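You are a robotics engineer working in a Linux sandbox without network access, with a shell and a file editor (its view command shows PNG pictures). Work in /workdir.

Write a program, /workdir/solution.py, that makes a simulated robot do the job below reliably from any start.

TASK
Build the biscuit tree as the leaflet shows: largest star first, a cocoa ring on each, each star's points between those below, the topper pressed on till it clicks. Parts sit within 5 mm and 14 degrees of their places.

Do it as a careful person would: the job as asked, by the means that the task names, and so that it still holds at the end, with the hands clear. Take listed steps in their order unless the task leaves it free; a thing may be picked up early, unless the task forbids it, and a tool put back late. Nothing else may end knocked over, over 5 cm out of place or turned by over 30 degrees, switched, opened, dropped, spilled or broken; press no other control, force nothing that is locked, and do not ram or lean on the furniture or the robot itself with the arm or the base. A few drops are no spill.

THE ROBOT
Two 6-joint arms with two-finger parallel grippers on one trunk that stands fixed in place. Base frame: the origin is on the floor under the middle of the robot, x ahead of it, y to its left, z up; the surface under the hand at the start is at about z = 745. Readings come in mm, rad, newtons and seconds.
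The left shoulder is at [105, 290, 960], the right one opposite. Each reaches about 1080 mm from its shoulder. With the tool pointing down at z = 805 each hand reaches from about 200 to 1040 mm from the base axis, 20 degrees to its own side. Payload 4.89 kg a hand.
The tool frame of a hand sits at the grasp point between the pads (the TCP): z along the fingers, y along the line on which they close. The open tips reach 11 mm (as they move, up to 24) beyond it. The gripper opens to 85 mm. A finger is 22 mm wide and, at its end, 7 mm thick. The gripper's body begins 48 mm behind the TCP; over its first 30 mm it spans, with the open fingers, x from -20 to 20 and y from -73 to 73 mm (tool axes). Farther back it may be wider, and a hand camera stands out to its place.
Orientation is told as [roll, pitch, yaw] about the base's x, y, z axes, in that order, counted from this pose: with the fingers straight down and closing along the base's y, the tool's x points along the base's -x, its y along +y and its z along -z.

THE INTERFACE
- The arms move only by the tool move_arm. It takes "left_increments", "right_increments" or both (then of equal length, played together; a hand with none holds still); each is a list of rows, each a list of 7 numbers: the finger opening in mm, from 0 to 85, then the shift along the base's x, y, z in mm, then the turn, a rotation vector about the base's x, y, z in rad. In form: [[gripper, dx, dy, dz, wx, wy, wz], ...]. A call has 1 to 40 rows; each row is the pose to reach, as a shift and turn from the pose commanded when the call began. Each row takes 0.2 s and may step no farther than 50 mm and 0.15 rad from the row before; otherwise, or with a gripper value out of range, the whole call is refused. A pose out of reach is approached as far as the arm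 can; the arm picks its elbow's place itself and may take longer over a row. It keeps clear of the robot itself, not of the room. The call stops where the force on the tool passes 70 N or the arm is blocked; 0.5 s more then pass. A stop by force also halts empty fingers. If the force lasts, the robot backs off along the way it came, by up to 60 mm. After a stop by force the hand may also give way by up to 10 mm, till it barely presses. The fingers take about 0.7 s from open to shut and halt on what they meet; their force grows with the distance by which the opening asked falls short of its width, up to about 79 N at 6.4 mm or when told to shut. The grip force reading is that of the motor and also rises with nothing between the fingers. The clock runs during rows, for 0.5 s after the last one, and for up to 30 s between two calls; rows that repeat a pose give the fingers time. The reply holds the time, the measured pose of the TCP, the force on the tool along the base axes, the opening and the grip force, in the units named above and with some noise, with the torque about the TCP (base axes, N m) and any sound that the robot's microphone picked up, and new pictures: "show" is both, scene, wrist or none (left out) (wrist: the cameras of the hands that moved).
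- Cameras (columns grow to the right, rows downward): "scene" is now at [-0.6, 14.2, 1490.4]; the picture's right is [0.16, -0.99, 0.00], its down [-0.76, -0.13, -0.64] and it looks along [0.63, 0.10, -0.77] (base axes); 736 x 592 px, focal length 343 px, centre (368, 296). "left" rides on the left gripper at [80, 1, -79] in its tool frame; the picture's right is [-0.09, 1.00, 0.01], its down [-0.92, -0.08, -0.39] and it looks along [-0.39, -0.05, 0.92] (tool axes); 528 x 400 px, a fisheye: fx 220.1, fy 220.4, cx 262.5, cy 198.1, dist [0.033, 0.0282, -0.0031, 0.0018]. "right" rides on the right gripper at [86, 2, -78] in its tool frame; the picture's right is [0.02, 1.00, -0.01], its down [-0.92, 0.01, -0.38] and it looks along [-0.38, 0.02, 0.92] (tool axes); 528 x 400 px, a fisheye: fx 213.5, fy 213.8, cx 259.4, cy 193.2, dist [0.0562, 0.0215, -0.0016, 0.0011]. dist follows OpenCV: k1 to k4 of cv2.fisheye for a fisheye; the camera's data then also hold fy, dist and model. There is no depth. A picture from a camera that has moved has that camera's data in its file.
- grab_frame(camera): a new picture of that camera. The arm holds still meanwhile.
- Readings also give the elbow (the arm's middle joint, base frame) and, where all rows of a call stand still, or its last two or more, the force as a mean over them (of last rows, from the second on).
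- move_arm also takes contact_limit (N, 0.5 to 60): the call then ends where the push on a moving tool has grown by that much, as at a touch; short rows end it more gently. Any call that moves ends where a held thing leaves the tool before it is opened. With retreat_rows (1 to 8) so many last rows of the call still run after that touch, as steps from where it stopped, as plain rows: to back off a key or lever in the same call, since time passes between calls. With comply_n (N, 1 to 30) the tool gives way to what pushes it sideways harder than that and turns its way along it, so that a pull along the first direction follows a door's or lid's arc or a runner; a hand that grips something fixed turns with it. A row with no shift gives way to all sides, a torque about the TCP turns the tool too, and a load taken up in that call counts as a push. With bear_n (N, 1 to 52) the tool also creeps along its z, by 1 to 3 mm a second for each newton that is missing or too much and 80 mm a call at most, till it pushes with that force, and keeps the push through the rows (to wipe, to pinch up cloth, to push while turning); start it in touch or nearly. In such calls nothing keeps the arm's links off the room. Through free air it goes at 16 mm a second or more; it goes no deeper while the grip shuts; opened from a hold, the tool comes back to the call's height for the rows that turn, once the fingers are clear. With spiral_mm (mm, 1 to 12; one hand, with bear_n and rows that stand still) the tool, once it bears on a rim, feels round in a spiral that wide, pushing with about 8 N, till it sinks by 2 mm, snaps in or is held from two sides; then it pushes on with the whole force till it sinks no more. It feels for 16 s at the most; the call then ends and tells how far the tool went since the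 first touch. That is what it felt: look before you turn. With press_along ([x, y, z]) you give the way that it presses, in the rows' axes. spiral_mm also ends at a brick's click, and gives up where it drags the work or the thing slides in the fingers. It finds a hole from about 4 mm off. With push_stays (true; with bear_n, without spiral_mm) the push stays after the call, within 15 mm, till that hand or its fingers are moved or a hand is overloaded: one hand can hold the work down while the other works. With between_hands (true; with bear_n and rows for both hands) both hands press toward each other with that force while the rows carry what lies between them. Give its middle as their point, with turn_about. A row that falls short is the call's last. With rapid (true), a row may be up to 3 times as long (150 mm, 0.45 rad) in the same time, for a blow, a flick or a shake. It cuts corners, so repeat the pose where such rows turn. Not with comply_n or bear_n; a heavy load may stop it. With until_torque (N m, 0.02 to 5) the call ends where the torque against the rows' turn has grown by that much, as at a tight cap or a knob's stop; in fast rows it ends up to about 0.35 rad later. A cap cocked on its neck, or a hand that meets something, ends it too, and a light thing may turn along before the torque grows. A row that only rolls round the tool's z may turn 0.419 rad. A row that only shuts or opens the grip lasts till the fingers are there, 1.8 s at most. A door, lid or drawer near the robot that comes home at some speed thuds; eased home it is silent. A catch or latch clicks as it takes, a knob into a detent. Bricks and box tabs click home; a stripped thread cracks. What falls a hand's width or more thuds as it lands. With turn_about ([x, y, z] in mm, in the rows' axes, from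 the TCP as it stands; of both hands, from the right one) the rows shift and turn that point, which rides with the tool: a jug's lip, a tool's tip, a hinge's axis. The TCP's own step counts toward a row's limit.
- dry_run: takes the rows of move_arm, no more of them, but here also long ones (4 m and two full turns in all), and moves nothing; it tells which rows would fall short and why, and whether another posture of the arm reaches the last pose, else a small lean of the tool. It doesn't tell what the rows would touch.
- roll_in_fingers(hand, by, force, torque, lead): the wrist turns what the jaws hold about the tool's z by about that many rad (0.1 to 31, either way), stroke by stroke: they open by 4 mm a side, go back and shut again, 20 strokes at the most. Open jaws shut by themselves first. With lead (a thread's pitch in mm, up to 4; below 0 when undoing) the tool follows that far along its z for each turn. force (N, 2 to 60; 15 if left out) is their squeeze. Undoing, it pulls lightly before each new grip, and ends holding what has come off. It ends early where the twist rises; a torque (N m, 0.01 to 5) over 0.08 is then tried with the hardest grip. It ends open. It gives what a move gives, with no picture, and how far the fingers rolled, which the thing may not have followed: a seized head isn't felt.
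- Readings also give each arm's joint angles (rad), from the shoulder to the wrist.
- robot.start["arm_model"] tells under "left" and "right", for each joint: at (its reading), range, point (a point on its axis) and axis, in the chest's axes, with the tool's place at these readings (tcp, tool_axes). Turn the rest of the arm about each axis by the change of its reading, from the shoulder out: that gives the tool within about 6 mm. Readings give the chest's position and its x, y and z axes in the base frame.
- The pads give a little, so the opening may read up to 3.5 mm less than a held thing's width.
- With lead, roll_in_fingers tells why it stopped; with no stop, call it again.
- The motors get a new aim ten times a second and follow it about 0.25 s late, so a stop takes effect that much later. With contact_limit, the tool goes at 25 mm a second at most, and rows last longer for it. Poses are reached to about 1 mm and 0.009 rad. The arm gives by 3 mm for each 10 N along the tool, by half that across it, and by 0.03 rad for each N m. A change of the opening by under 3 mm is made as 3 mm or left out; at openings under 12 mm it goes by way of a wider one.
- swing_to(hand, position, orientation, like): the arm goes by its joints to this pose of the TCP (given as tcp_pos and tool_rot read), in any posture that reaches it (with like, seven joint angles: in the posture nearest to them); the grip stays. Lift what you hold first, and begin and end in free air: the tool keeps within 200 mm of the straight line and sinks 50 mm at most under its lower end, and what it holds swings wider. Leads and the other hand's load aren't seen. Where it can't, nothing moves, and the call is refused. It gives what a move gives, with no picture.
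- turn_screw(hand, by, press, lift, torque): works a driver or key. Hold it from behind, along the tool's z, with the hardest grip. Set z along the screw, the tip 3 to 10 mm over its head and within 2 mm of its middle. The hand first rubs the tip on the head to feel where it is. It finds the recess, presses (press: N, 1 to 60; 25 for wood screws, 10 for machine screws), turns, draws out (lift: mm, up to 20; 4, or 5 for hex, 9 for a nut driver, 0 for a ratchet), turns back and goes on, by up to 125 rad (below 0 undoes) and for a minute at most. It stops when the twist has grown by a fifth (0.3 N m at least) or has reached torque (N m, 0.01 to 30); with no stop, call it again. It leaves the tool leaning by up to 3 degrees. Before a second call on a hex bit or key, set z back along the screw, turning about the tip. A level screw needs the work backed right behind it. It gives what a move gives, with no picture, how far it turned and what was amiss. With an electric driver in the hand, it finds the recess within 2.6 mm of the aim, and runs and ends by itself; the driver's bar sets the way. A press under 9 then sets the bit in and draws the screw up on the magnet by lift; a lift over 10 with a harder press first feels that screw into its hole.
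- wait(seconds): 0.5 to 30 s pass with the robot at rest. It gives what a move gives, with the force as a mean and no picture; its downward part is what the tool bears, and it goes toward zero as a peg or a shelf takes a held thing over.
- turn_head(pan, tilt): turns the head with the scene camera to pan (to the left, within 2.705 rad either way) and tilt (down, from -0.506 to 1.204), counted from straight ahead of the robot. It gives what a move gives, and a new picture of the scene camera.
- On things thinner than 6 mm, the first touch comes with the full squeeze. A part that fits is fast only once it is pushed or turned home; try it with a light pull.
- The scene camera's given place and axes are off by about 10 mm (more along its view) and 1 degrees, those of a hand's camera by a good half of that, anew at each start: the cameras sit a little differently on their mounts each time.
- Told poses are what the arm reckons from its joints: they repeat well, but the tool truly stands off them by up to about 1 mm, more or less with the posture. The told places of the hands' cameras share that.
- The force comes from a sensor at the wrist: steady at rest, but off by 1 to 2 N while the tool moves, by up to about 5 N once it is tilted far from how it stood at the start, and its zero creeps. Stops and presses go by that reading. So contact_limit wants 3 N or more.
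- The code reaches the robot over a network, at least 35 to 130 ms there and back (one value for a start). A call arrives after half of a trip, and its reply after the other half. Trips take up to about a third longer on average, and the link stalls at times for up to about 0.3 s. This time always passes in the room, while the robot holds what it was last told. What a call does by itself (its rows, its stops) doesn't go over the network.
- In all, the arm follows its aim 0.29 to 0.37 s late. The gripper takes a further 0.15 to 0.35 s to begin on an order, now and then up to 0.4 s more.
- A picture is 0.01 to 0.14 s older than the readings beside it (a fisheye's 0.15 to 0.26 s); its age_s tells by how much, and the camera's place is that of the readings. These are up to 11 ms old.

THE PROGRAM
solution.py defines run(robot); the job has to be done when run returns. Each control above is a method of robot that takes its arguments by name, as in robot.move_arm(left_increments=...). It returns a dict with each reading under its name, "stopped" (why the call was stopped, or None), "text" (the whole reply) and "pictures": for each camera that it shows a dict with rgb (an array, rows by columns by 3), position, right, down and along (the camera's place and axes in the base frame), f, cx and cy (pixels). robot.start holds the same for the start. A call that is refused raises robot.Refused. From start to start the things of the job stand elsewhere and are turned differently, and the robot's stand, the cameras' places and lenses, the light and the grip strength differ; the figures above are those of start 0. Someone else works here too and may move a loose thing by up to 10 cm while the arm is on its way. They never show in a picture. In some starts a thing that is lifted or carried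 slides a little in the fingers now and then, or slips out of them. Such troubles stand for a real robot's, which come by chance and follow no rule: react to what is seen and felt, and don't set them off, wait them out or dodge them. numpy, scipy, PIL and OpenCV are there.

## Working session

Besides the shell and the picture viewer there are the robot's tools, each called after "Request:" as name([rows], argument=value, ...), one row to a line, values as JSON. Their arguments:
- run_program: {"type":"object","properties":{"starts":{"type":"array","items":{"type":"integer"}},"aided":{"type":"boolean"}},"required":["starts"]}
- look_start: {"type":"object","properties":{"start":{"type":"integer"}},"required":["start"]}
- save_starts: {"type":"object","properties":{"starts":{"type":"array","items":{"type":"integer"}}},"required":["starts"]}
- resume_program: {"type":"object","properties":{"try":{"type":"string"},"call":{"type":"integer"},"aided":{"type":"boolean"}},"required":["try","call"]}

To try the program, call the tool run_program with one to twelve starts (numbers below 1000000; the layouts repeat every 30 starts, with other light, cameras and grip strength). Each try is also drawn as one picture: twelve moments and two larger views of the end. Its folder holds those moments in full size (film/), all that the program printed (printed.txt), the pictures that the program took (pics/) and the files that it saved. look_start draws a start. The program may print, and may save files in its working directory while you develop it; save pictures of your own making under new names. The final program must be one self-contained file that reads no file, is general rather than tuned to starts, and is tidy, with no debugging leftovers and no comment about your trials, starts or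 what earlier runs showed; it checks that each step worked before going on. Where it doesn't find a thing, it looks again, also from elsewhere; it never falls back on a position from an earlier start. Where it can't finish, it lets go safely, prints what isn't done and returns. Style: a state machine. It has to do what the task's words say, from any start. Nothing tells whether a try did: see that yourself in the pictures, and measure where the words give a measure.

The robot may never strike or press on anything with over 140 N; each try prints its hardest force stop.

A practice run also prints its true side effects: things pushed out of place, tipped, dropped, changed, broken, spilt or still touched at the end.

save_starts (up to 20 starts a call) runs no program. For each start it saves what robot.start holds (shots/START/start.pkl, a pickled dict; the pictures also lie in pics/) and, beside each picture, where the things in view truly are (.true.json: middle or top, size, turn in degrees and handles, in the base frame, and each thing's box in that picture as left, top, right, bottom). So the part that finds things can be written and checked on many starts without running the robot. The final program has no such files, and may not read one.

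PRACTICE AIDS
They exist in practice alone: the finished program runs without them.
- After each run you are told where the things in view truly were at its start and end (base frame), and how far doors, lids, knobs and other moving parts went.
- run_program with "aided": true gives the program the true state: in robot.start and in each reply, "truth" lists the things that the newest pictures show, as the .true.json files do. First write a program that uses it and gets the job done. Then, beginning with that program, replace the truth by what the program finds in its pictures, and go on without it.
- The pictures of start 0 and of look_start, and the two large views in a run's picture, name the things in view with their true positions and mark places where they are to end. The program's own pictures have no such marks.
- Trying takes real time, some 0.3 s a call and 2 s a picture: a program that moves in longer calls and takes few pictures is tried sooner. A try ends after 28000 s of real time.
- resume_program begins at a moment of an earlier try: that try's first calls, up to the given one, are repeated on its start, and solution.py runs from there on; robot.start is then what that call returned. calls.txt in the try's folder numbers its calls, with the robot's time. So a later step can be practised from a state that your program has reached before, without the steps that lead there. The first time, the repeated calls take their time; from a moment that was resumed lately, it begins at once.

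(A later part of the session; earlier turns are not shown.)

View /workdir/v/m0.png

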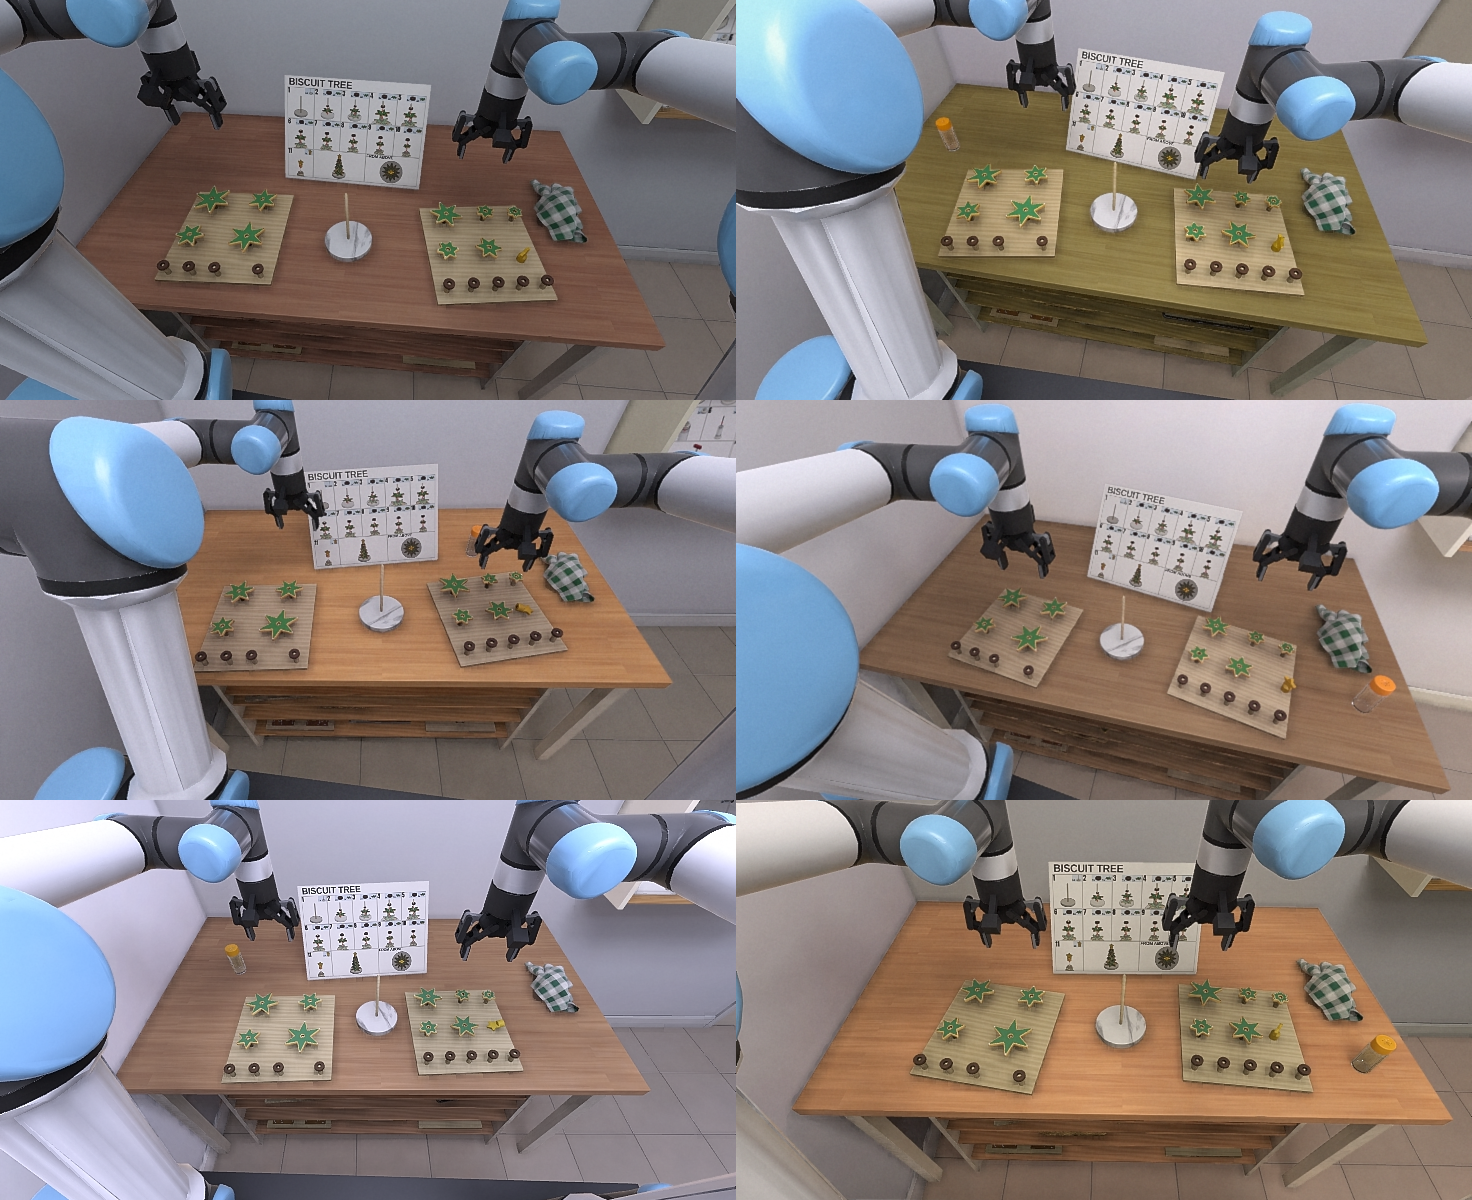

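View /workdir/v/m1.png

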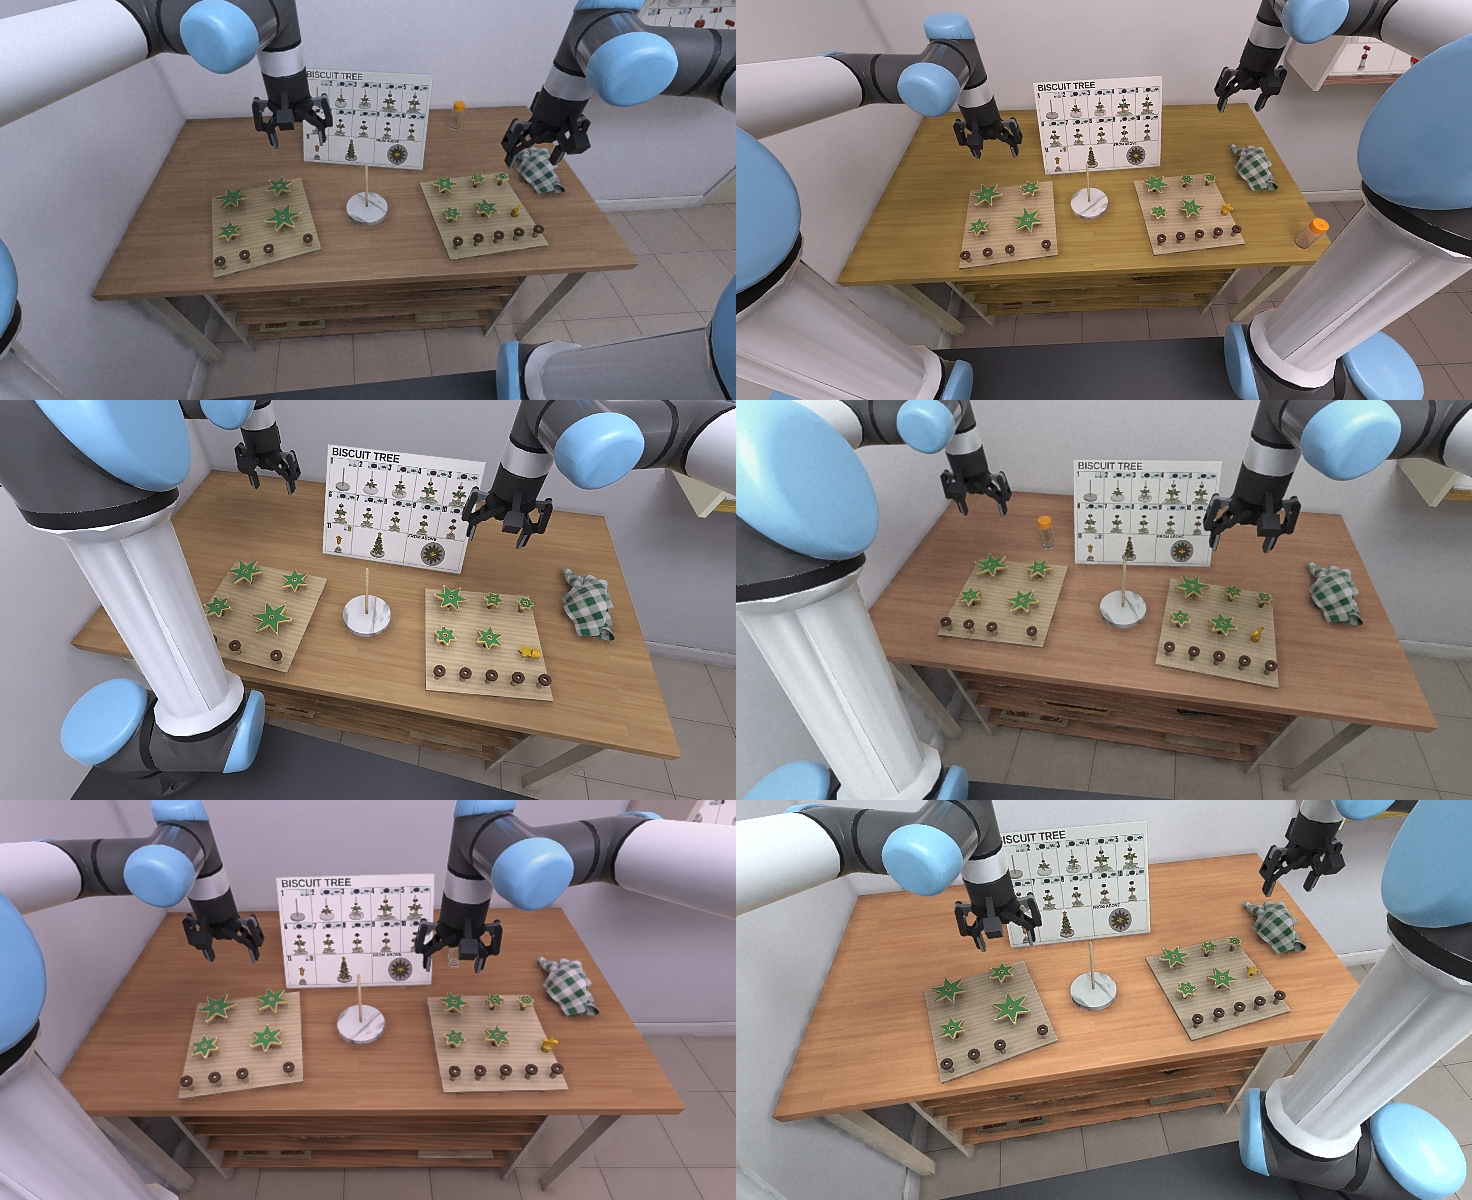

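```bash
cd /workdir; mkdir -p dev; cat > dev/base.py <<'E'
import math, pickle
import numpy as np, cv2
from scipy.spatial.transform import Rotation as Rot
DOWN = np.diag([-1.0, 1.0, -1.0])
def rz(a): return Rot.from_rotvec([0,0,a]).as_matrix()
def ry(a): return Rot.from_rotvec([0,a,0]).as_matrix()
def rx(a): return Rot.from_rotvec([a,0,0]).as_matrix()
rad=math.radians
def att(yaw, lean=0.0):
    "lean>0: fingers point along the heading, camera on top"
    return rz(rad(yaw)) @ ry(-rad(lean)) @ DOWN
LOG=[]
class Arm:
    def __init__(s, robot, side):
        s.robot, s.side = robot, side
        s.read(robot.start); s.cp, s.cR = s.p.copy(), s.R.copy(); s.g=min(85.0,s.gap)
    def read(s, r):
        k=s.side
        s.p=np.array(r[k+'_tcp_pos'],float); s.R=Rot.from_euler('xyz',r[k+'_tool_rot']).as_matrix()@DOWN
        s.gap=r[k+'_finger_gap']; s.F=np.array(r[k+'_wrist_force']); s.gf=r[k+'_grasp_force']; s.q=r[k+'_joint angles']; s.last=r
    def go(s, p=None, R=None, g=None, step=40, hold=1, v=True, **kw):
        p=s.cp if p is None else np.array(p,float); R=s.cR if R is None else R
        if g is not None: s.g=g
        d=p-s.cp; w=Rot.from_matrix(R@s.cR.T).as_rotvec()
        n=max(1,math.ceil(np.linalg.norm(d)/step),math.ceil(np.linalg.norm(w)/0.13))
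        rows=[[s.g,*(d*i/n),*(w*i/n)] for i in range(1,n+1)]
        rows+= [rows[-1]]*hold
        r=s.robot.move_arm(**{s.side+'_increments':[[float(x) for x in q] for q in rows]},**kw)
        s.read(r)
        if r['stopped']: s.cp,s.cR=s.p.copy(),s.R.copy()
        else: s.cp,s.cR=p.copy(),R.copy()
        if v: print(s.side,'t',r['clock'],'p',s.p,'err',np.round(s.p-p,1),round(np.linalg.norm(Rot.from_matrix(R@s.R.T).as_rotvec()),3),'gap',s.gap,'gf',s.gf,'F',s.F,'q',s.q,'stop',r['stopped'],r.get('sound'))
        return r
    def snap(s, tag='', cam=None):
        cam=cam or s.side
        r=s.robot.grab_frame(camera=cam)
        LOG.append(dict(tag=tag,side=cam,pic=r['pictures'][cam],p=s.p.copy(),R=s.R.copy(),gap=s.gap,truth=r.get('truth'),keys=list(r.keys()),text=r['text']))
        return r
def save():
    pickle.dump(LOG,open('log.pkl','wb'))
E
cat > dev/e1.py <<'E'
def run(robot):
    L,R=Arm(robot,'left'),Arm(robot,'right')
    try:
        R.go([600,-200,900],att(0)); r=R.snap('rb'); print(r['text'], r.keys())
        R.go([640,-290,860],att(0,20)); print(R.snap('top')['truth'])
        R.go([560,-290,850],att(0,60)); R.snap('top2')
        R.go([560,-100,1000],att(0,0))
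        R.go([600,120,990],att(0,0)); print(R.snap('stand')['truth'])
        R.go([720,170,990],att(10,70)); R.snap('leaf')
        R.go([560,0,1000],att(70,65))
        R.go([560,60,880],att(70,80)); R.snap('dowel')
        R.go([500,0,1050],att(90,90))
        L.go([560,230,1130],att(0,0))
        R.go([500,60,1150],att(90,110)); R.snap('hand side')
        L.go(g=27,hold=6); R.snap('hand side closed'); L.snap('own 27')
        L.go([520,230,1130],att(-90,0)); R.snap('hand front')
        print(L.last['text'])
        R.snap('scene','scene')
    finally: save()
E
cat dev/base.py dev/e1.py > solution.py
```

```text
(no output)
```

Request:
run_program(starts=[0], aided=true)

```text
start 0: the program ran to its end; ended at 30 s after 24 calls; force stops 1, the hardest at 100 N; side effects: tree ring broken; picture: runs/003_start0/film.png
truly, at the start (base frame, mm): iced star biscuit middle [623.0, 549.0, 787.0], turned -12.0 degrees; cocoa ring biscuit middle [398.0, 566.0, 787.0], turned -83.0 degrees; iced star biscuit middle [513.0, 402.0, 787.0], turned 41.0 degrees; cocoa ring biscuit middle [405.0, 505.0, 787.0], turned -83.0 degrees; iced star biscuit middle [673.0, -102.0, 787.0], turned 55.0 degrees; cocoa ring biscuit middle [412.0, 443.0, 787.0], turned -83.0 degrees; iced star biscuit middle [644.0, 408.0, 787.0], turned -22.0 degrees; cocoa ring biscuit middle [424.0, 339.0, 787.0], turned -83.0 degrees; iced star biscuit middle [494.0, 548.0, 787.0], turned -111.0 degrees; cocoa ring biscuit middle [456.0, -111.0, 787.0], turned -78.0 degrees; iced star biscuit middle [576.0, -209.0, 787.0], turned -179.0 degrees; cocoa ring biscuit middle [468.0, -168.0, 787.0], turned -78.0 degrees; iced star biscuit middle [552.0, -108.0, 787.0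], turned -165.0 degrees; cocoa ring biscuit middle [479.0, -224.0, 787.0], turned -78.0 degrees; iced star biscuit middle [699.0, -209.0, 787.0], turned 83.0 degrees; cocoa ring biscuit middle [491.0, -281.0, 787.0], turned -78.0 degrees
truly, at the end (base frame, mm): iced star biscuit middle [623.0, 549.0, 787.0], turned -12.0 degrees; cocoa ring biscuit middle [398.0, 566.0, 787.0], turned -83.0 degrees; iced star biscuit middle [513.0, 402.0, 787.0], turned 41.0 degrees; cocoa ring biscuit middle [405.0, 505.0, 787.0], turned -83.0 degrees; iced star biscuit middle [674.0, -101.0, 787.0], turned 55.0 degrees; cocoa ring biscuit middle [412.0, 443.0, 787.0], turned -83.0 degrees; iced star biscuit middle [644.0, 408.0, 787.0], turned -22.0 degrees; cocoa ring biscuit middle [424.0, 339.0, 787.0], turned -83.0 degrees; iced star biscuit middle [494.0, 548.0, 787.0], turned -111.0 degrees; cocoa ring biscuit middle [457.0, -109.0, 787.0], turned -79.0 degrees; iced star biscuit middle [577.0, -208.0, 787.0], turned -179.0 degrees; cocoa ring biscuit middle [469.0, -166.0, 787.0], turned -79.0 degrees; iced star biscuit middle [553.0, -106.0, 787.0], turned -165.0 degrees; cocoa ring biscuit middle [480.0, -223.0, 787.0], turned -78.0 degrees; iced star biscuit middle [700.0, -207.0, 787.0], turned 83.0 degrees; cocoa ring biscuit middle [-11424.0, 38563.0, -59996.0], turned -78.0 degrees
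e': 'cocoa ring biscuit', 'centre': [491.0, -281.0, 787.0], 'size': [27.0, 27.0, 9.0], 'yaw': -78.0, 'tilt': 0, 'foot_top_z': [783.0, 791.0]}]
right t 13.5 p [719.9 169.5 990.7] err [-0.1 -0.5  0.7] 0.004 gap 85.1 gf 0.1 F [-0.1  1.8 -1.4] q [0.709, 0.916, 0.0, 1.302, 3.386, 2.066, 0.202] stop None None
right t 16.4 p [ 560.     0.  1000.3] err [0.  0.  0.3] 0.004 gap 85.1 gf 0.1 F [ 3.1  0.5 -0.7] q [0.18, 0.403, 0.0, 2.136, 3.37, 0.672, -0.62] stop None None
right t 18.0 p [561.9  52.6 902.2] err [ 1.9 -7.4 22.2] 0.036 gap 85.1 gf 0.1 F [ 3.4  0.  -1.8] q [0.26, 0.869, 0.0, 1.984, 4.072, 0.646, -0.288] stop stopped in row 5 (right hand): the force on the tool passed its limit at 100 N (the readings are from after the stop); the commanded pose is now the measured one None
right t 20.0 p [4.9940e+02 3.0000e-01 1.0454e+03] err [-0.6  0.3 -4.6] 0.011 gap 85.1 gf 0.1 F [ 3.9  0.  -1.9] q [0.099, 0.665, 0.0, 1.99, 4.129, 0.099, -0.091] stop None None
left t 22.1 p [ 559.9  230.3 1129.6] err [-0.1  0.3 -0.4] 0.002 gap 85.1 gf 0.0 F [-0.3  0.4  0.7] q [0.11, 0.061, 0.0, 1.541, 1.602, 1.573, 0.11] stop None None
right t 23.5 p [ 499.7   37.1 1105.2] err [ -0.3 -22.9 -44.8] 0.164 gap 85.1 gf 0.0 F [ 4.4  0.3 -2.6] q [0.187, 0.716, 0.0, 1.693, 4.756, 0.267, 0.761] stop None None
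left t 26.3 p [ 560.   230.1 1129.5] err [ 0.   0.1 -0.5] 0.0 gap 27.4 gf 0.1 F [-0.1 -0.2  0.5] q [0.11, 0.061, 0.0, 1.541, 1.602, 1.571, 0.11] stop None None
left t 30.0 p [ 520.2  229.9 1129.7] err [ 0.2 -0.1 -0.3] 0.004 gap 27.4 gf 0.0 F [-0.5 -0.2  0.4] q [0.117, -0.03, 0.0, 1.634, 1.606, 1.567, -1.45] stop None None
clock: 30.0
left_tcp_pos: [520.2, 229.9, 1129.7]
left_tool_rot: [0.0, -0.004, -1.569]
left_wrist_force: [-0.5, -0.2, 0.4]
left_ft_torque: [0.03, -0.06, -0.03]
left_finger_gap: 27.4
left_grasp_force: 0.0
left_joint angles: [0.117, -0.03, 0.0, 1.634, 1.606, 1.567, -1.45]
left_elbow: [46.9, 414.9, 1385.1]
right_tcp_pos: [499.9, 36.9, 1105.2]
right_tool_rot: [3.121, -1.384, -1.557]
right_wrist_force: [4.4, 0.2, -2.8]
right_ft_torque: [0.44, -0.01, 0.54]
right_finger_gap: 85.1
right_grasp_force: 0.1
right_joint angles: [0.187, 0.717, 0.0, 1.693, 4.756, 0.267, 0.761]
right_elbow: [332.8, -361.1, 1279.9]
left joints allow a turn about the tool's z of: [1.571, -4.363]
chest position: [0.1, 0.1, 960.1]
chest axes: [[1.0, 0.0, 0.0], [0.0, 1.0, 0.0], [0.0, 0.0, 1.0]]
head pan, tilt: [0.164, 0.874]
hardest press of base, trunk or arm so far: 60 N
stops so far: 1, the hardest at 100 N
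```

View /workdir/runs/003_start0/film.png

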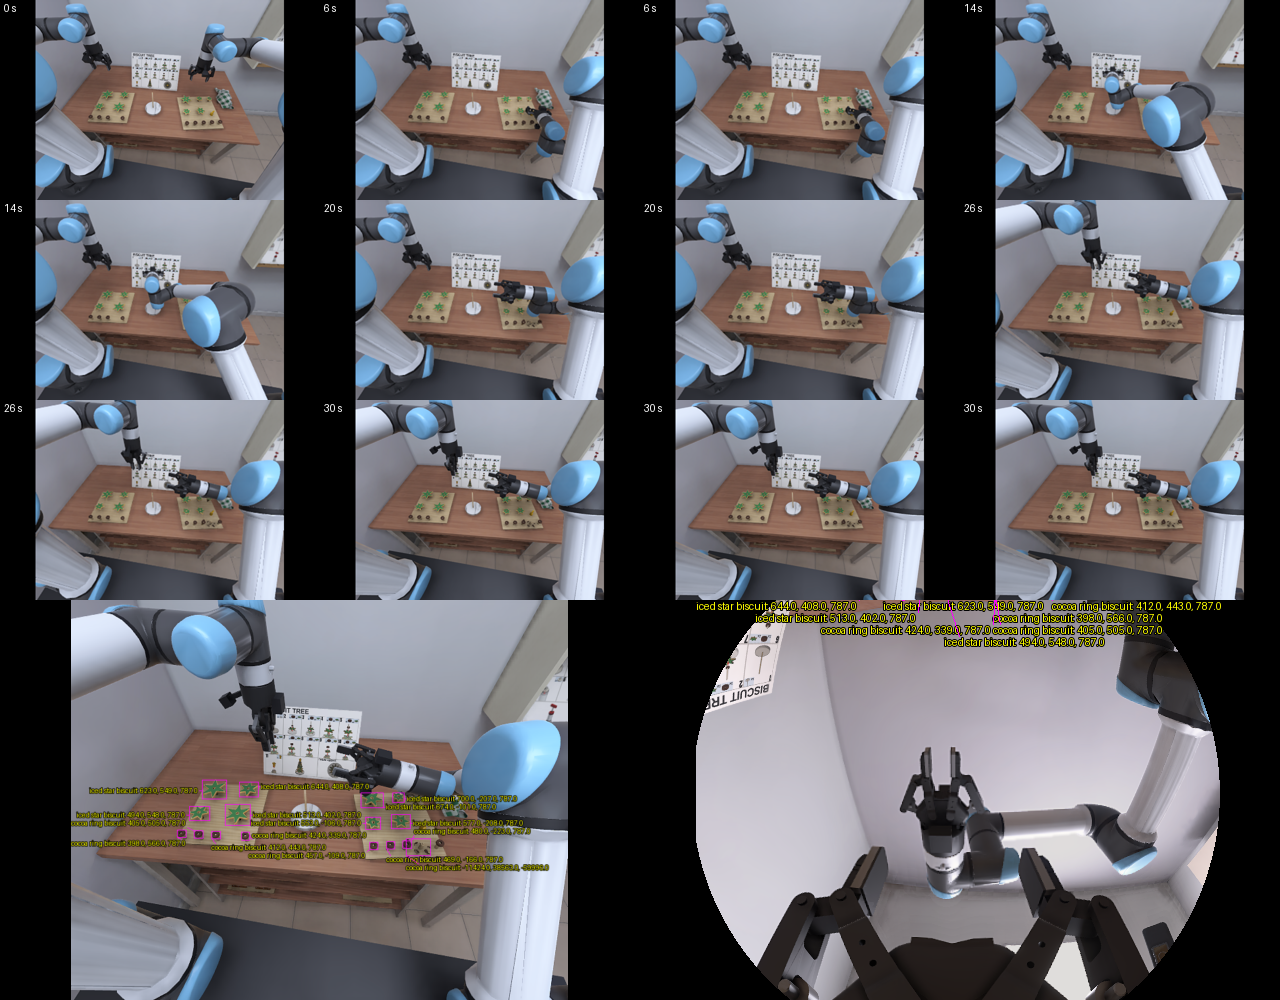

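```bash
cd /workdir; ls runs/003_start0 runs/003_start0/*/; head -c 1200 runs/003_start0/calls.txt; python3 - <<'E'
import pickle
L=pickle.load(open('/workdir/runs/003_start0/log.pkl','rb'))
print(L[0]['keys']); print(L[0]['text'])
seen={}
for l in L:
    print(l['tag'],len(l['truth'] or []))
    for t in l['truth'] or []:
        seen[str(t)]=1
for s in list(seen)[:]:
    if 'cocoa' not in s: print(s)
E
cat > dev/mont.py <<'E'
import sys
from PIL import Image
def mont(files,out,cols=3,scale=1.0,crop=None):
    ims=[Image.open(f).convert('RGB') if isinstance(f,str) else Image.fromarray(f) for f in files]
    if crop: ims=[i.crop(crop) for i in ims]
    ims=[i.resize((int(i.width*scale),int(i.height*scale)),Image.LANCZOS) for i in ims]
    w=max(i.width for i in ims);h=max(i.height for i in ims)
    W=Image.new('RGB',(w*min(cols,len(ims)),h*((len(ims)+cols-1)//cols)))
    for k,i in enumerate(ims): W.paste(i,((k%cols)*w,(k//cols)*h))
    W.save(out)
if __name__=='__main__':
    mont(sys.argv[4:],sys.argv[1],int(sys.argv[2]),float(sys.argv[3]))
E
python3 dev/mont.py v/a.png 3 1 $(ls runs/003_start0/pics/*.png | grep -v scene | grep -v 000_)
```

```text
runs/003_start0:
calls.txt
film
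film.png
log.pkl
pics
printed.txt
solution.py

runs/003_start0/film/:
00_0s.png
01_6s.png
02_6s.png
03_14s.png
04_14s.png
05_20s.png
06_20s.png
07_26s.png
08_26s.png
09_30s.png
10_30s.png
11_30s.png

runs/003_start0/pics/:
000_left.json
000_left.png
000_right.json
000_right.png
000_scene.json
000_scene.png
002_right.json
002_right.png
004_right.json
004_right.png
007_right.json
007_right.png
010_right.json
010_right.png
013_right.json
013_right.png
016_right.json
016_right.png
021_right.json
021_right.png
024_right.json
024_right.png
025_left.json
025_left.png
027_right.json
027_right.png
028_scene.json
028_scene.png
1 1.8 s move_arm
2 1.8 s grab_frame
3 3.4 s move_arm
4 3.4 s grab_frame
5 5.6 s move_arm
6 5.6 s grab_frame
7 8.4 s move_arm
8 10.5 s move_arm
9 10.6 s grab_frame
10 13.5 s move_arm
11 13.6 s grab_frame
12 16.4 s move_arm
13 18.0 s move_arm
14 18.0 s grab_frame
15 20.0 s move_arm
16 22.1 s move_arm
17 23.5 s move_arm
18 23.6 s grab_frame
19 26.3 s move_arm
20 26.4 s grab_frame
21 26.4 s grab_frame
22 30.0 s move_arm
23 30.0 s grab_frame
24 30.1 s grab_frame
['stopped', 'text', 'taken', 'truth', 'pictures']
taken
rb 16
top 16
top2 16
stand 16
leaf 16
dowel 16
hand side 16
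hand side closed 16
own 27 16
hand front 16
scene 16
{'name': 'iced star biscuit', 'centre': [623.0, 549.0, 787.0], 'size': [91.0, 105.0, 9.0], 'yaw': -12.0, 'tilt': 0, 'foot_top_z': [783.0, 791.0]}
{'name': 'iced star biscuit', 'centre': [513.0, 402.0, 787.0], 'size': [84.0, 97.0, 9.0], 'yaw': 41.0, 'tilt': 0, 'foot_top_z': [783.0, 791.0]}
{'name': 'iced star biscuit', 'centre': [673.0, -102.0, 787.0], 'size': [78.0, 90.0, 9.0], 'yaw': 55.0, 'tilt': 0, 'foot_top_z': [783.0, 791.0]}
{'name': 'iced star biscuit', 'centre': [644.0, 408.0, 787.0], 'size': [71.0, 82.0, 9.0], 'yaw': -22.0, 'tilt': 0, 'foot_top_z': [783.0, 791.0]}
{'name': 'iced star biscuit', 'centre': [494.0, 548.0, 787.0], 'size': [65.0, 74.0, 9.0], 'yaw': -111.0, 'tilt': 0, 'foot_top_z': [783.0, 791.0]}
{'name': 'iced star biscuit', 'centre': [576.0, -209.0, 787.0], 'size': [58.0, 67.0, 9.0], 'yaw': -179.0, 'tilt': 0, 'foot_top_z': [783.0, 791.0]}
{'name': 'iced star biscuit', 'centre': [552.0, -108.0, 787.0], 'size': [51.0, 56.0, 9.0], 'yaw': -165.0, 'tilt': 0, 'foot_top_z': [783.0, 791.0]}
{'name': 'iced star biscuit', 'centre': [699.0, -209.0, 787.0], 'size': [45.0, 49.0, 9.0], 'yaw': 83.0, 'tilt': 0, 'foot_top_z': [783.0, 791.0]}
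{'name': 'iced star biscuit', 'centre': [674.0, -101.0, 787.0], 'size': [78.0, 90.0, 9.0], 'yaw': 55.0, 'tilt': 0, 'foot_top_z': [783.0, 791.0]}
{'name': 'iced star biscuit', 'centre': [577.0, -208.0, 787.0], 'size': [58.0, 67.0, 9.0], 'yaw': -179.0, 'tilt': 0, 'foot_top_z': [783.0, 791.0]}
{'name': 'iced star biscuit', 'centre': [553.0, -106.0, 787.0], 'size': [51.0, 56.0, 9.0], 'yaw': -165.0, 'tilt': 0, 'foot_top_z': [783.0, 791.0]}
{'name': 'iced star biscuit', 'centre': [700.0, -207.0, 787.0], 'size': [45.0, 49.0, 9.0], 'yaw': 83.0, 'tilt': 0, 'foot_top_z': [783.0, 791.0]}
```

View /workdir/v/a.png

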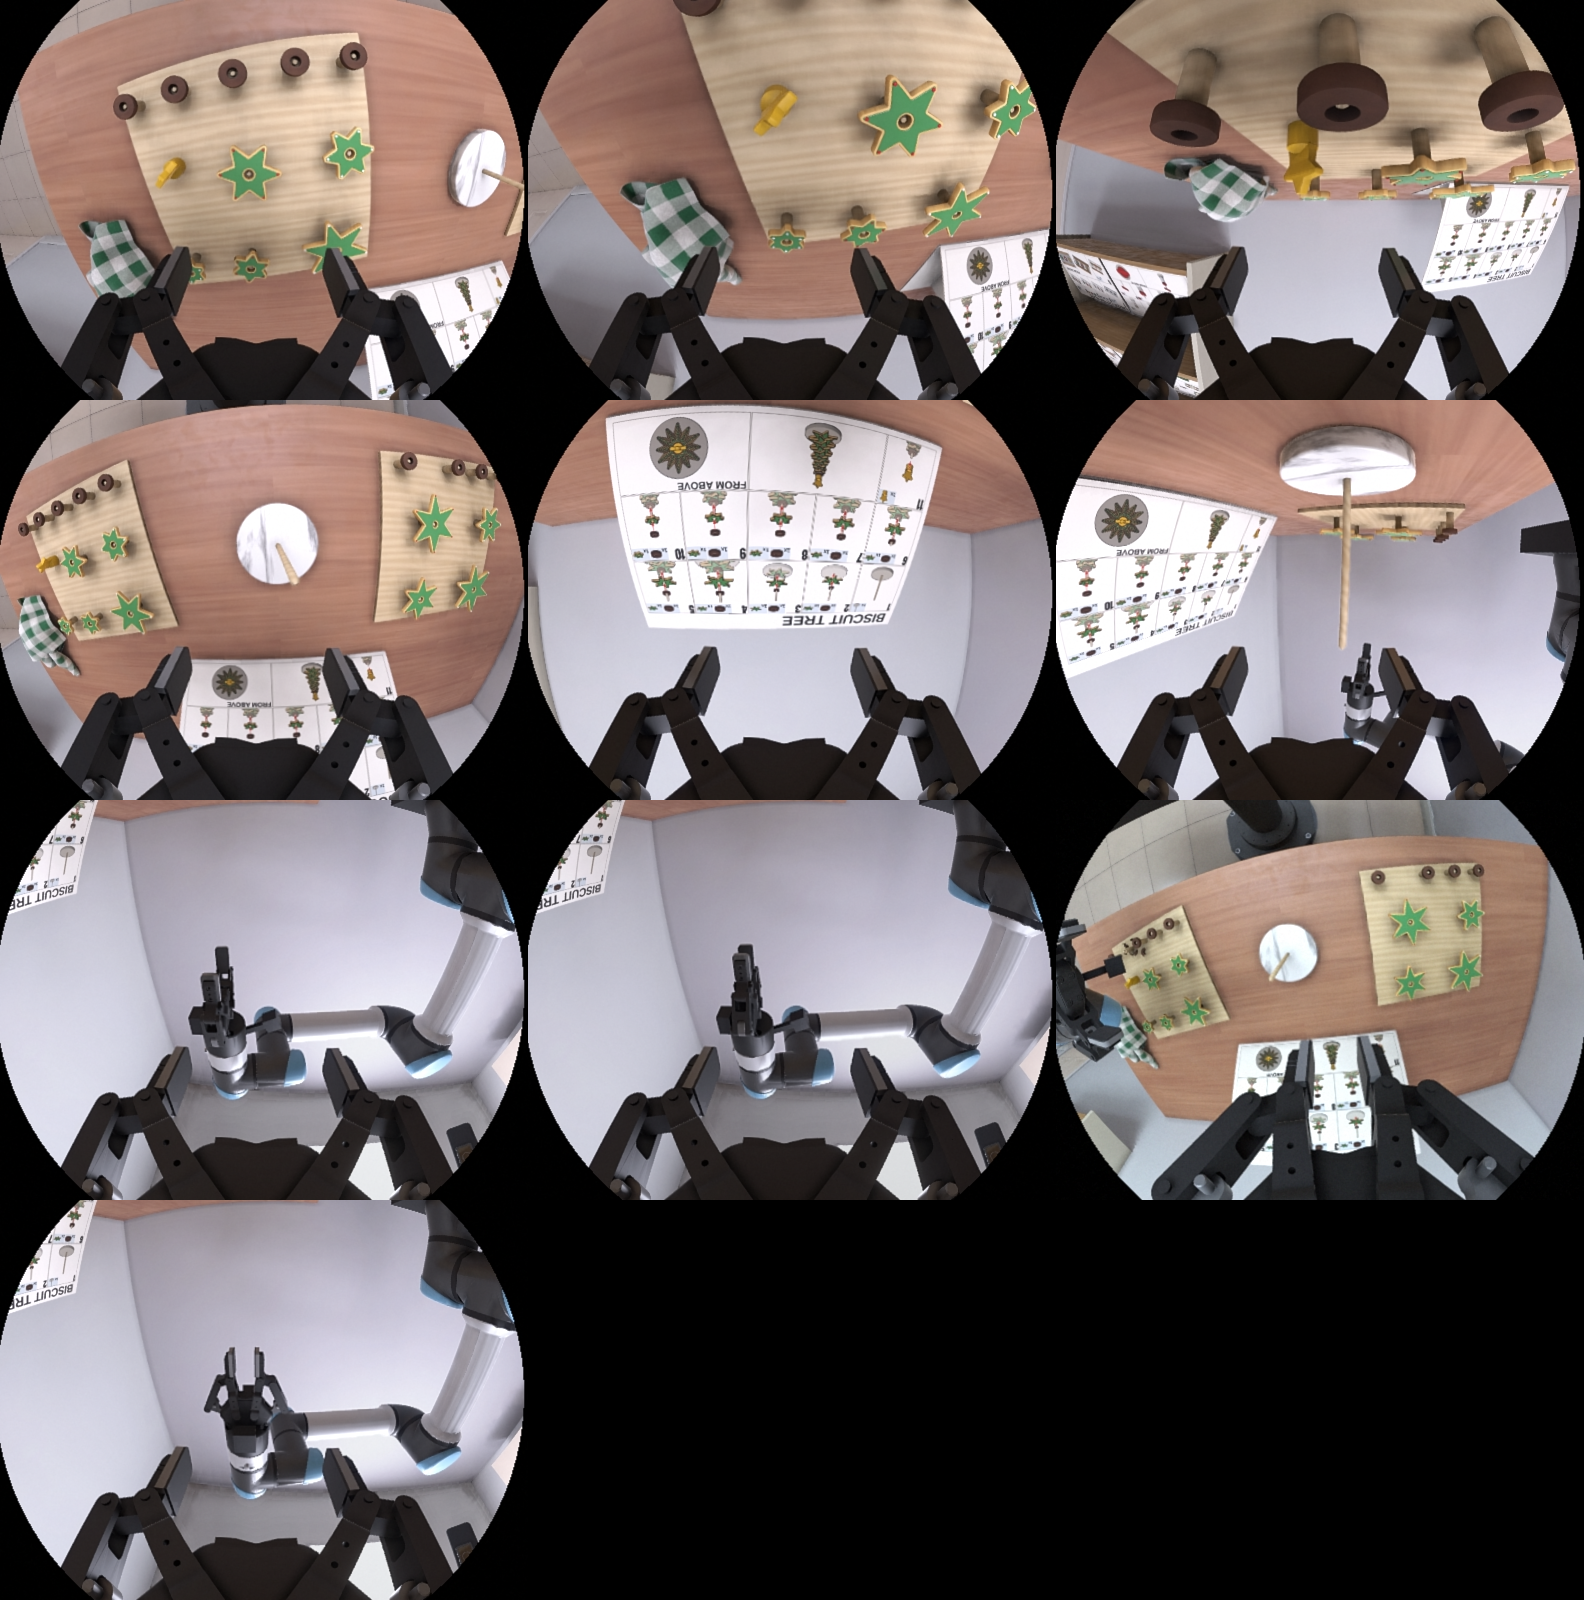

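```bash
cd /workdir; python3 - <<'E'
from PIL import Image
P='runs/003_start0/pics/'
a=Image.open(P+'013_right.png').crop((70,0,420,235)).rotate(180).resize((1400,940),Image.LANCZOS); a.save('v/a.png')
W=Image.new('RGB',(1500,900))
W.paste(Image.open(P+'007_right.png').crop((190,0,420,210)).rotate(180).resize((690,630),Image.LANCZOS),(0,0))
W.paste(Image.open(P+'004_right.png').crop((210,60,430,170)).rotate(180).resize((810,405),Image.LANCZOS),(690,0))
W.paste(Image.open(P+'016_right.png').crop((210,10,380,260)).rotate(180).resize((340,500),Image.LANCZOS),(690,405))
W.paste(Image.open(P+'024_right.png').crop((170,135,310,300)).rotate(180).resize((420,495),Image.LANCZOS),(1040,405))
W.save('v/b.png')
E
```

```text
(no output)
```

View /workdir/v/a.png

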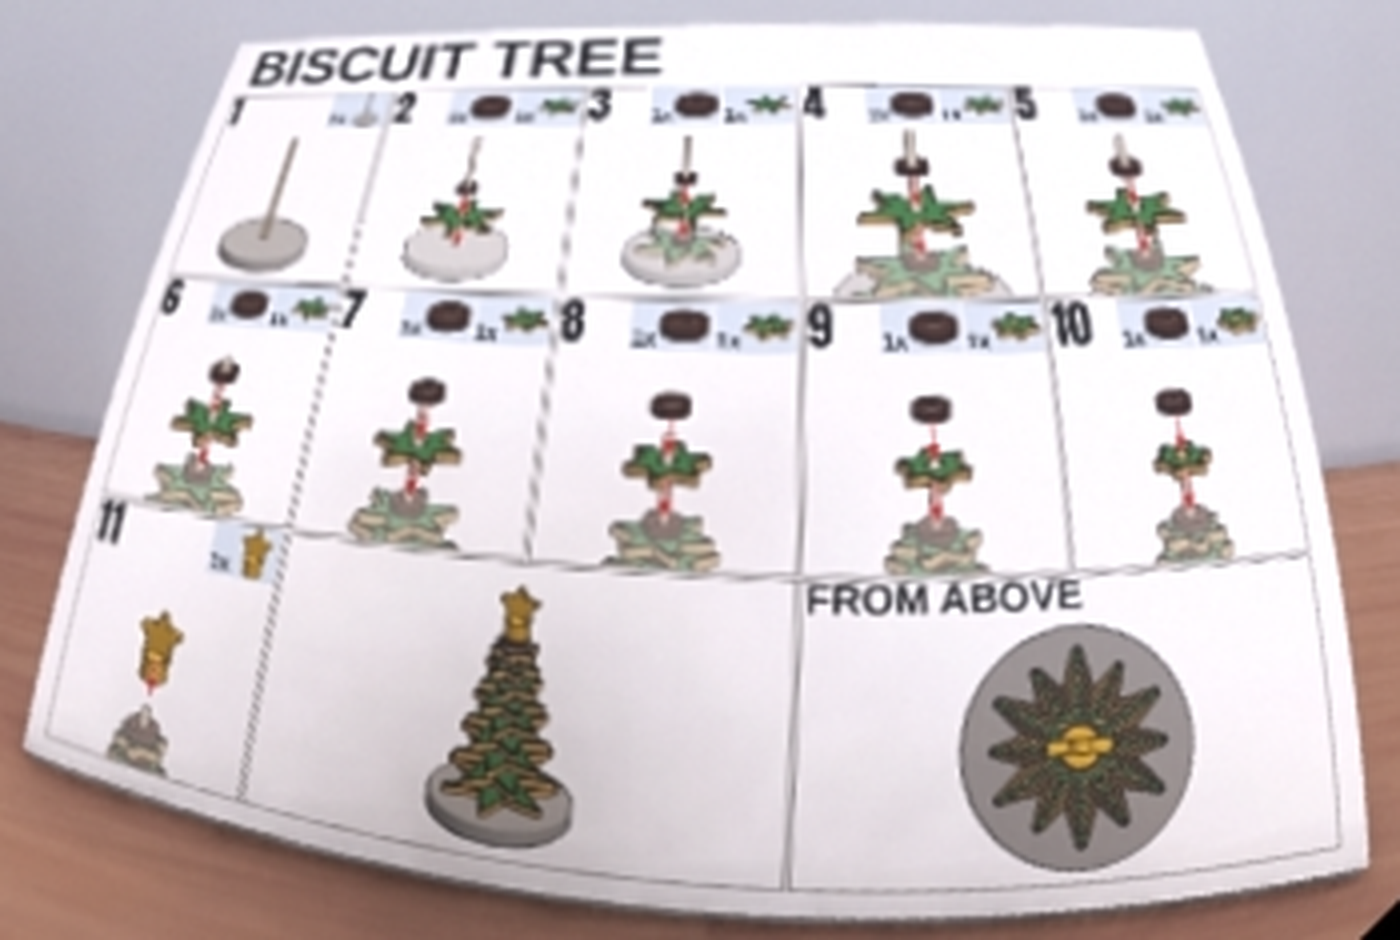

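View /workdir/v/b.png

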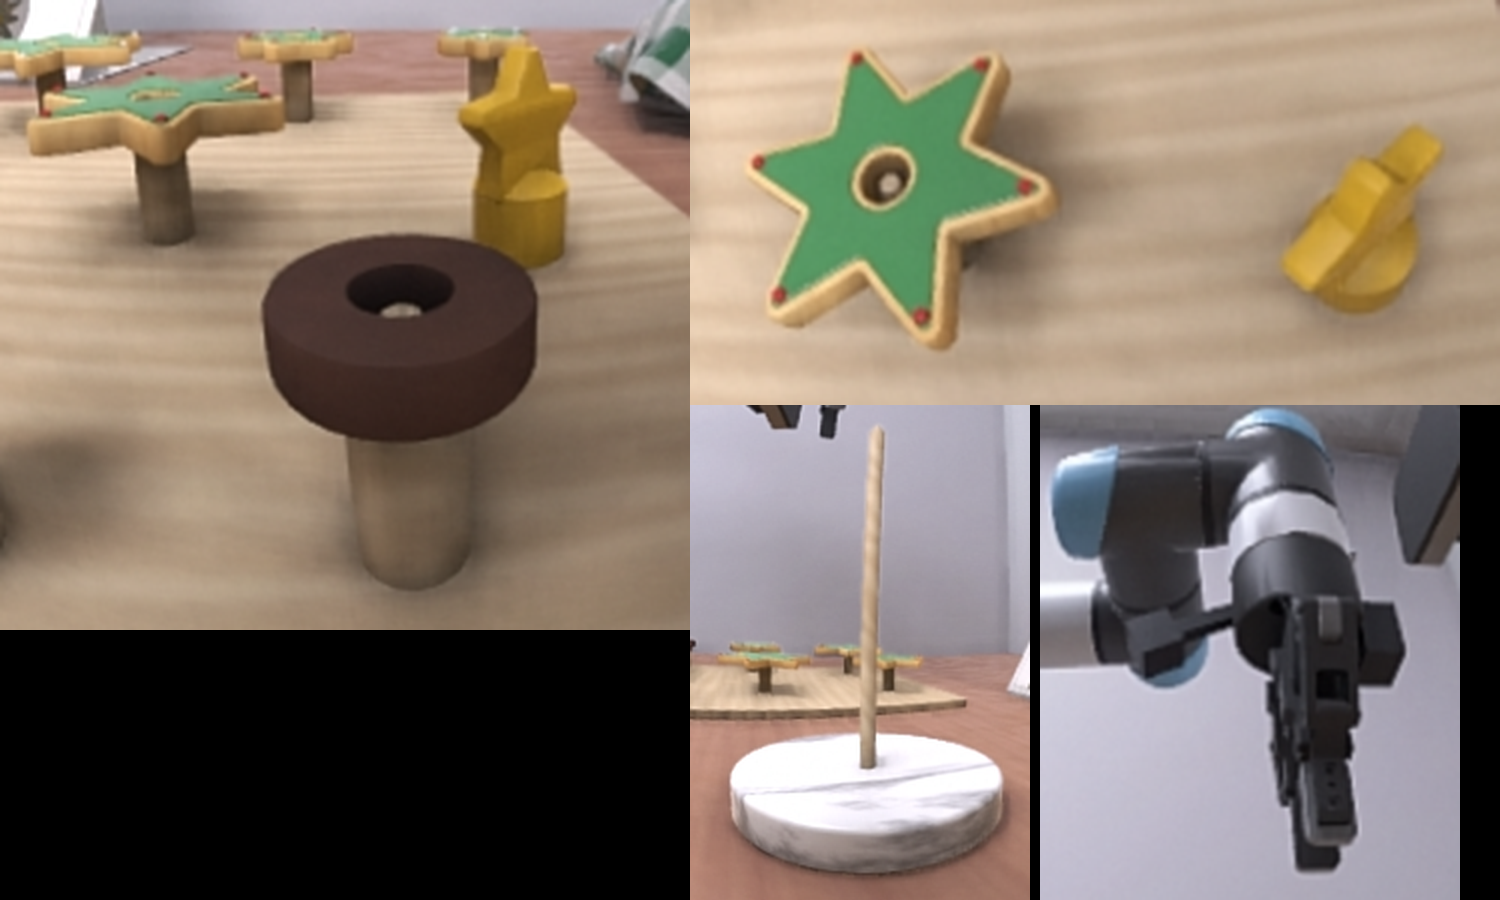

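```bash
cd /workdir; cat > dev/cam.py <<'E'
import json, numpy as np
def load(f):
    d=json.load(open(f)); return {k:(np.array(v) if isinstance(v,list) else v) for k,v in d.items()}
def ray(c,u,v):
    x=(u-c['cx'])/c['f']; y=(v-c['cy'])/c.get('fy',c['f'])
    if 'dist' in c:
        td=np.hypot(x,y); t=td; k=c['dist']
        for _ in range(20): t=td/(1+k[0]*t**2+k[1]*t**4+k[2]*t**6+k[3]*t**8)
        d=np.array([x/td*np.sin(t),y/td*np.sin(t),np.cos(t)])
    else: d=np.array([x,y,1.]); d/=np.linalg.norm(d)
    return d[0]*c['right']+d[1]*c['down']+d[2]*c['along']
def tri(obs):
    A=np.zeros((3,3));b=np.zeros(3)
    for c,u,v in obs:
        d=ray(c,u,v);M=np.eye(3)-np.outer(d,d);A+=M;b+=M@c['position']
    p=np.linalg.solve(A,b)
    return p.round(1),[round(float(np.linalg.norm(np.cross(p-c['position'],ray(c,u,v)))),1) for c,u,v in obs]
def onz(c,u,v,z):
    d=ray(c,u,v); return c['position']+d*(z-c['position'][2])/d[2]
def onplane(c,u,v,p,n):
    d=ray(c,u,v); return c['position']+d*np.dot(np.array(p)-c['position'],n)/np.dot(d,n)
E
cd dev; python3 - <<'E'
from cam import *
P='../runs/003_start0/pics/'
c10,c16,c25,c7,c4,c24=[load(P+n+'.json') for n in ['010_right','016_right','025_left','007_right','004_right','024_right']]
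print('tip',tri([(c10,296,182),(c16,287,250),(c25,214,181)]))
print('foot',tri([(c10,278,144),(c16,291,80),(c25,232,154)]))
p=tri([(c10,278,144),(c16,291,80),(c25,232,154)])[0]
print(onz(c10,236,144,p[2]),onz(c10,318,144,p[2]))
f7=lambda x,y:(420-x/3,210-y/3)
f4=lambda x,y:(430-(x-690)/3.682,170-y/3.682)
t=tri([(c7,*f7(525,45)),(c4,*f4(1365,178))]);print('topper tip',t)
n=t[0]-c7['position'];n[2]=0
for nm,xy in dict(tip=(525,42),l=(458,115),r=(577,95),cl=(474,190),cr=(568,188),bl=(476,243),br=(564,245)).items(): print(nm,onplane(c7,*f7(*xy),t[0],n).round(1))
n=np.array([479,-224,787])-c7['position'];n[2]=0
for nm,xy in dict(l=(262,305),r=(538,300),hl=(346,292),hr=(454,290),pl=(358,545),pr=(468,545),pinl=(380,313),pinr=(422,313)).items(): print(nm,onplane(c7,*f7(*xy),[479,-224,787],n).round(1))
f24=lambda x,y:(310-(x-1040)/3,300-(y-405)/3)
for nm,xy in dict(camfar=(1127,630),camlow=(1150,677),cam2=(1183,655),box1=(1405,650),box2=(1395,685),box3=(1395,605),ft1=(1232,570),ft2=(1355,575)).items(): print(nm,(onplane(c24,*f24(*xy),[560,230,1130],[0,1,0])-[560,230,1130]).round(1))
for i in range(12):
  for s in ['left','right']:
    import pickle
    from scipy.spatial.transform import Rotation as Rot
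    d=pickle.load(open(f'../shots/{i}/start.pkl','rb')); c=d['pictures'][s]; R=Rot.from_euler('xyz',d[s+'_tool_rot']).as_matrix()@np.diag([-1,1,-1])
    print(i,s,(R.T@(c['position']-d[s+'_tcp_pos'])).round(0),(R.T@c['along']).round(2),(R.T@c['right']).round(2),c['f'],c['cx'],c['cy'],c['rgb'].shape)
E
```

```text
tip (array([564.5, 152.7, 924.2]), [1.3, 2.0, 3.0])
foot (array([563.3, 154.8, 764.8]), [1.2, 1.4, 1.1])
[563.09116671  94.24200948 764.8       ] [560.3656425  212.44393733 764.8       ]
topper tip (array([ 578.2, -292.8,  798.1]), [0.2, 0.2])
tip [ 578.2 -293.   798.8]
l [ 578.8 -279.4  783.3]
r [ 577.7 -303.9  788. ]
cl [ 578.6 -282.8  767. ]
cr [ 577.8 -302.7  767.9]
bl [ 578.6 -283.3  754.6]
br [ 577.8 -302.4  754.7]
l [ 536.1 -250.7  761.7]
r [ 646.9 -302.6  701.6]
hl [ 555.3 -259.7  754.3]
hr [ 593.1 -277.5  734.8]
pl [ 551.6 -258.   689. ]
pr [ 599.6 -280.5  633.7]
pinl [ 564.7 -264.1  744.4]
pinr [ 579.3 -271.   736.1]
camfar [-102.5    0.   100.5]
camlow [-88.6   0.   69.3]
cam2 [-72.5   0.   83.6]
box1 [44.9  0.  90.2]
box2 [35.3  0.  66.8]
box3 [ 45.3  -0.  123.1]
ft1 [-46.1  -0.  147.3]
ft2 [ 25.5  -0.  146.2]
0 left [ 80.   1. -79.] [-0.39 -0.05  0.92] [-0.09  1.    0.01] 220.1 262.5 198.1 (400, 528, 3)
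0 right [ 86.   3. -78.] [-0.38  0.02  0.92] [ 0.02  1.   -0.01] 213.5 259.4 193.2 (400, 528, 3)
1 left [ 74.   2. -72.] [-0.46  0.01  0.89] [-0.07  1.   -0.05] 233.9 275.9 196.0 (400, 528, 3)
1 right [ 83.   5. -78.] [-0.42 -0.07  0.91] [0.06 0.99 0.1 ] 222.8 268.7 195.5 (400, 528, 3)
2 left [ 82.  -4. -73.] [-0.49 -0.02  0.87] [-0.07  1.   -0.01] 243.7 259.4 197.2 (400, 528, 3)
2 right [ 86.   2. -78.] [-0.47  0.01  0.88] [0.04 1.   0.01] 213.3 262.7 199.1 (400, 528, 3)
3 left [ 78.   1. -75.] [-0.41  0.    0.91] [-0.04  1.   -0.02] 231.1 262.2 191.0 (400, 528, 3)
3 right [ 77.   6. -77.] [-0.5  -0.07  0.86] [-0.07  1.    0.04] 212.6 272.2 199.7 (400, 528, 3)
4 left [ 76.   3. -72.] [-0.47 -0.01  0.88] [0.07 1.   0.05] 239.4 271.5 198.1 (400, 528, 3)
4 right [ 86.   3. -76.] [-0.43 -0.05  0.9 ] [0.06 1.   0.08] 235.5 272.8 207.1 (400, 528, 3)
5 left [ 79.  -6. -73.] [-0.49 -0.02  0.87] [0.04 1.   0.04] 231.6 248.2 188.6 (400, 528, 3)
5 right [ 82.  -5. -77.] [-0.38  0.05  0.92] [ 0.01  1.   -0.05] 231.3 272.5 200.7 (400, 528, 3)
6 left [ 82.   4. -76.] [-0.46 -0.02  0.89] [-0.02  1.    0.01] 224.6 253.0 202.6 (400, 528, 3)
6 right [ 78.   1. -74.] [-0.4  -0.05  0.91] [-0.04  1.    0.04] 247.5 265.9 211.5 (400, 528, 3)
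7 left [ 82.   6. -75.] [-0.38  0.06  0.92] [ 0.06  1.   -0.04] 240.5 263.2 199.7 (400, 528, 3)
7 right [ 76.  -4. -75.] [-0.5  -0.01  0.87] [0.03 1.   0.02] 224.9 263.0 195.7 (400, 528, 3)
8 left [ 83.   2. -77.] [-0.4   0.07  0.91] [ 0.1   0.99 -0.03] 222.2 273.8 201.3 (400, 528, 3)
8 right [ 81.  -4. -78.] [-0.5   0.04  0.86] [ 0.05  1.   -0.02] 249.4 253.7 197.2 (400, 528, 3)
9 left [ 77.  -3. -79.] [-0.47  0.05  0.88] [0.12 0.99 0.  ] 216.2 265.4 194.7 (400, 528, 3)
9 right [ 87.  -6. -79.] [-0.39 -0.06  0.92] [-0.03  1.    0.05] 222.4 266.8 189.9 (400, 528, 3)
10 left [ 79.  -0. -73.] [-0.43 -0.04  0.9 ] [-0.05  1.    0.02] 216.8 262.6 202.6 (400, 528, 3)
10 right [ 80.   2. -72.] [-0.47  0.01  0.88] [-0.05  1.   -0.03] 225.4 269.4 193.7 (400, 528, 3)
11 left [ 86.   4. -78.] [-0.51 -0.01  0.86] [0.05 1.   0.04] 223.8 257.9 205.7 (400, 528, 3)
11 right [ 84.  -2. -73.] [-0.46  0.04  0.89] [0.11 0.99 0.01] 222.3 263.6 194.5 (400, 528, 3)
```

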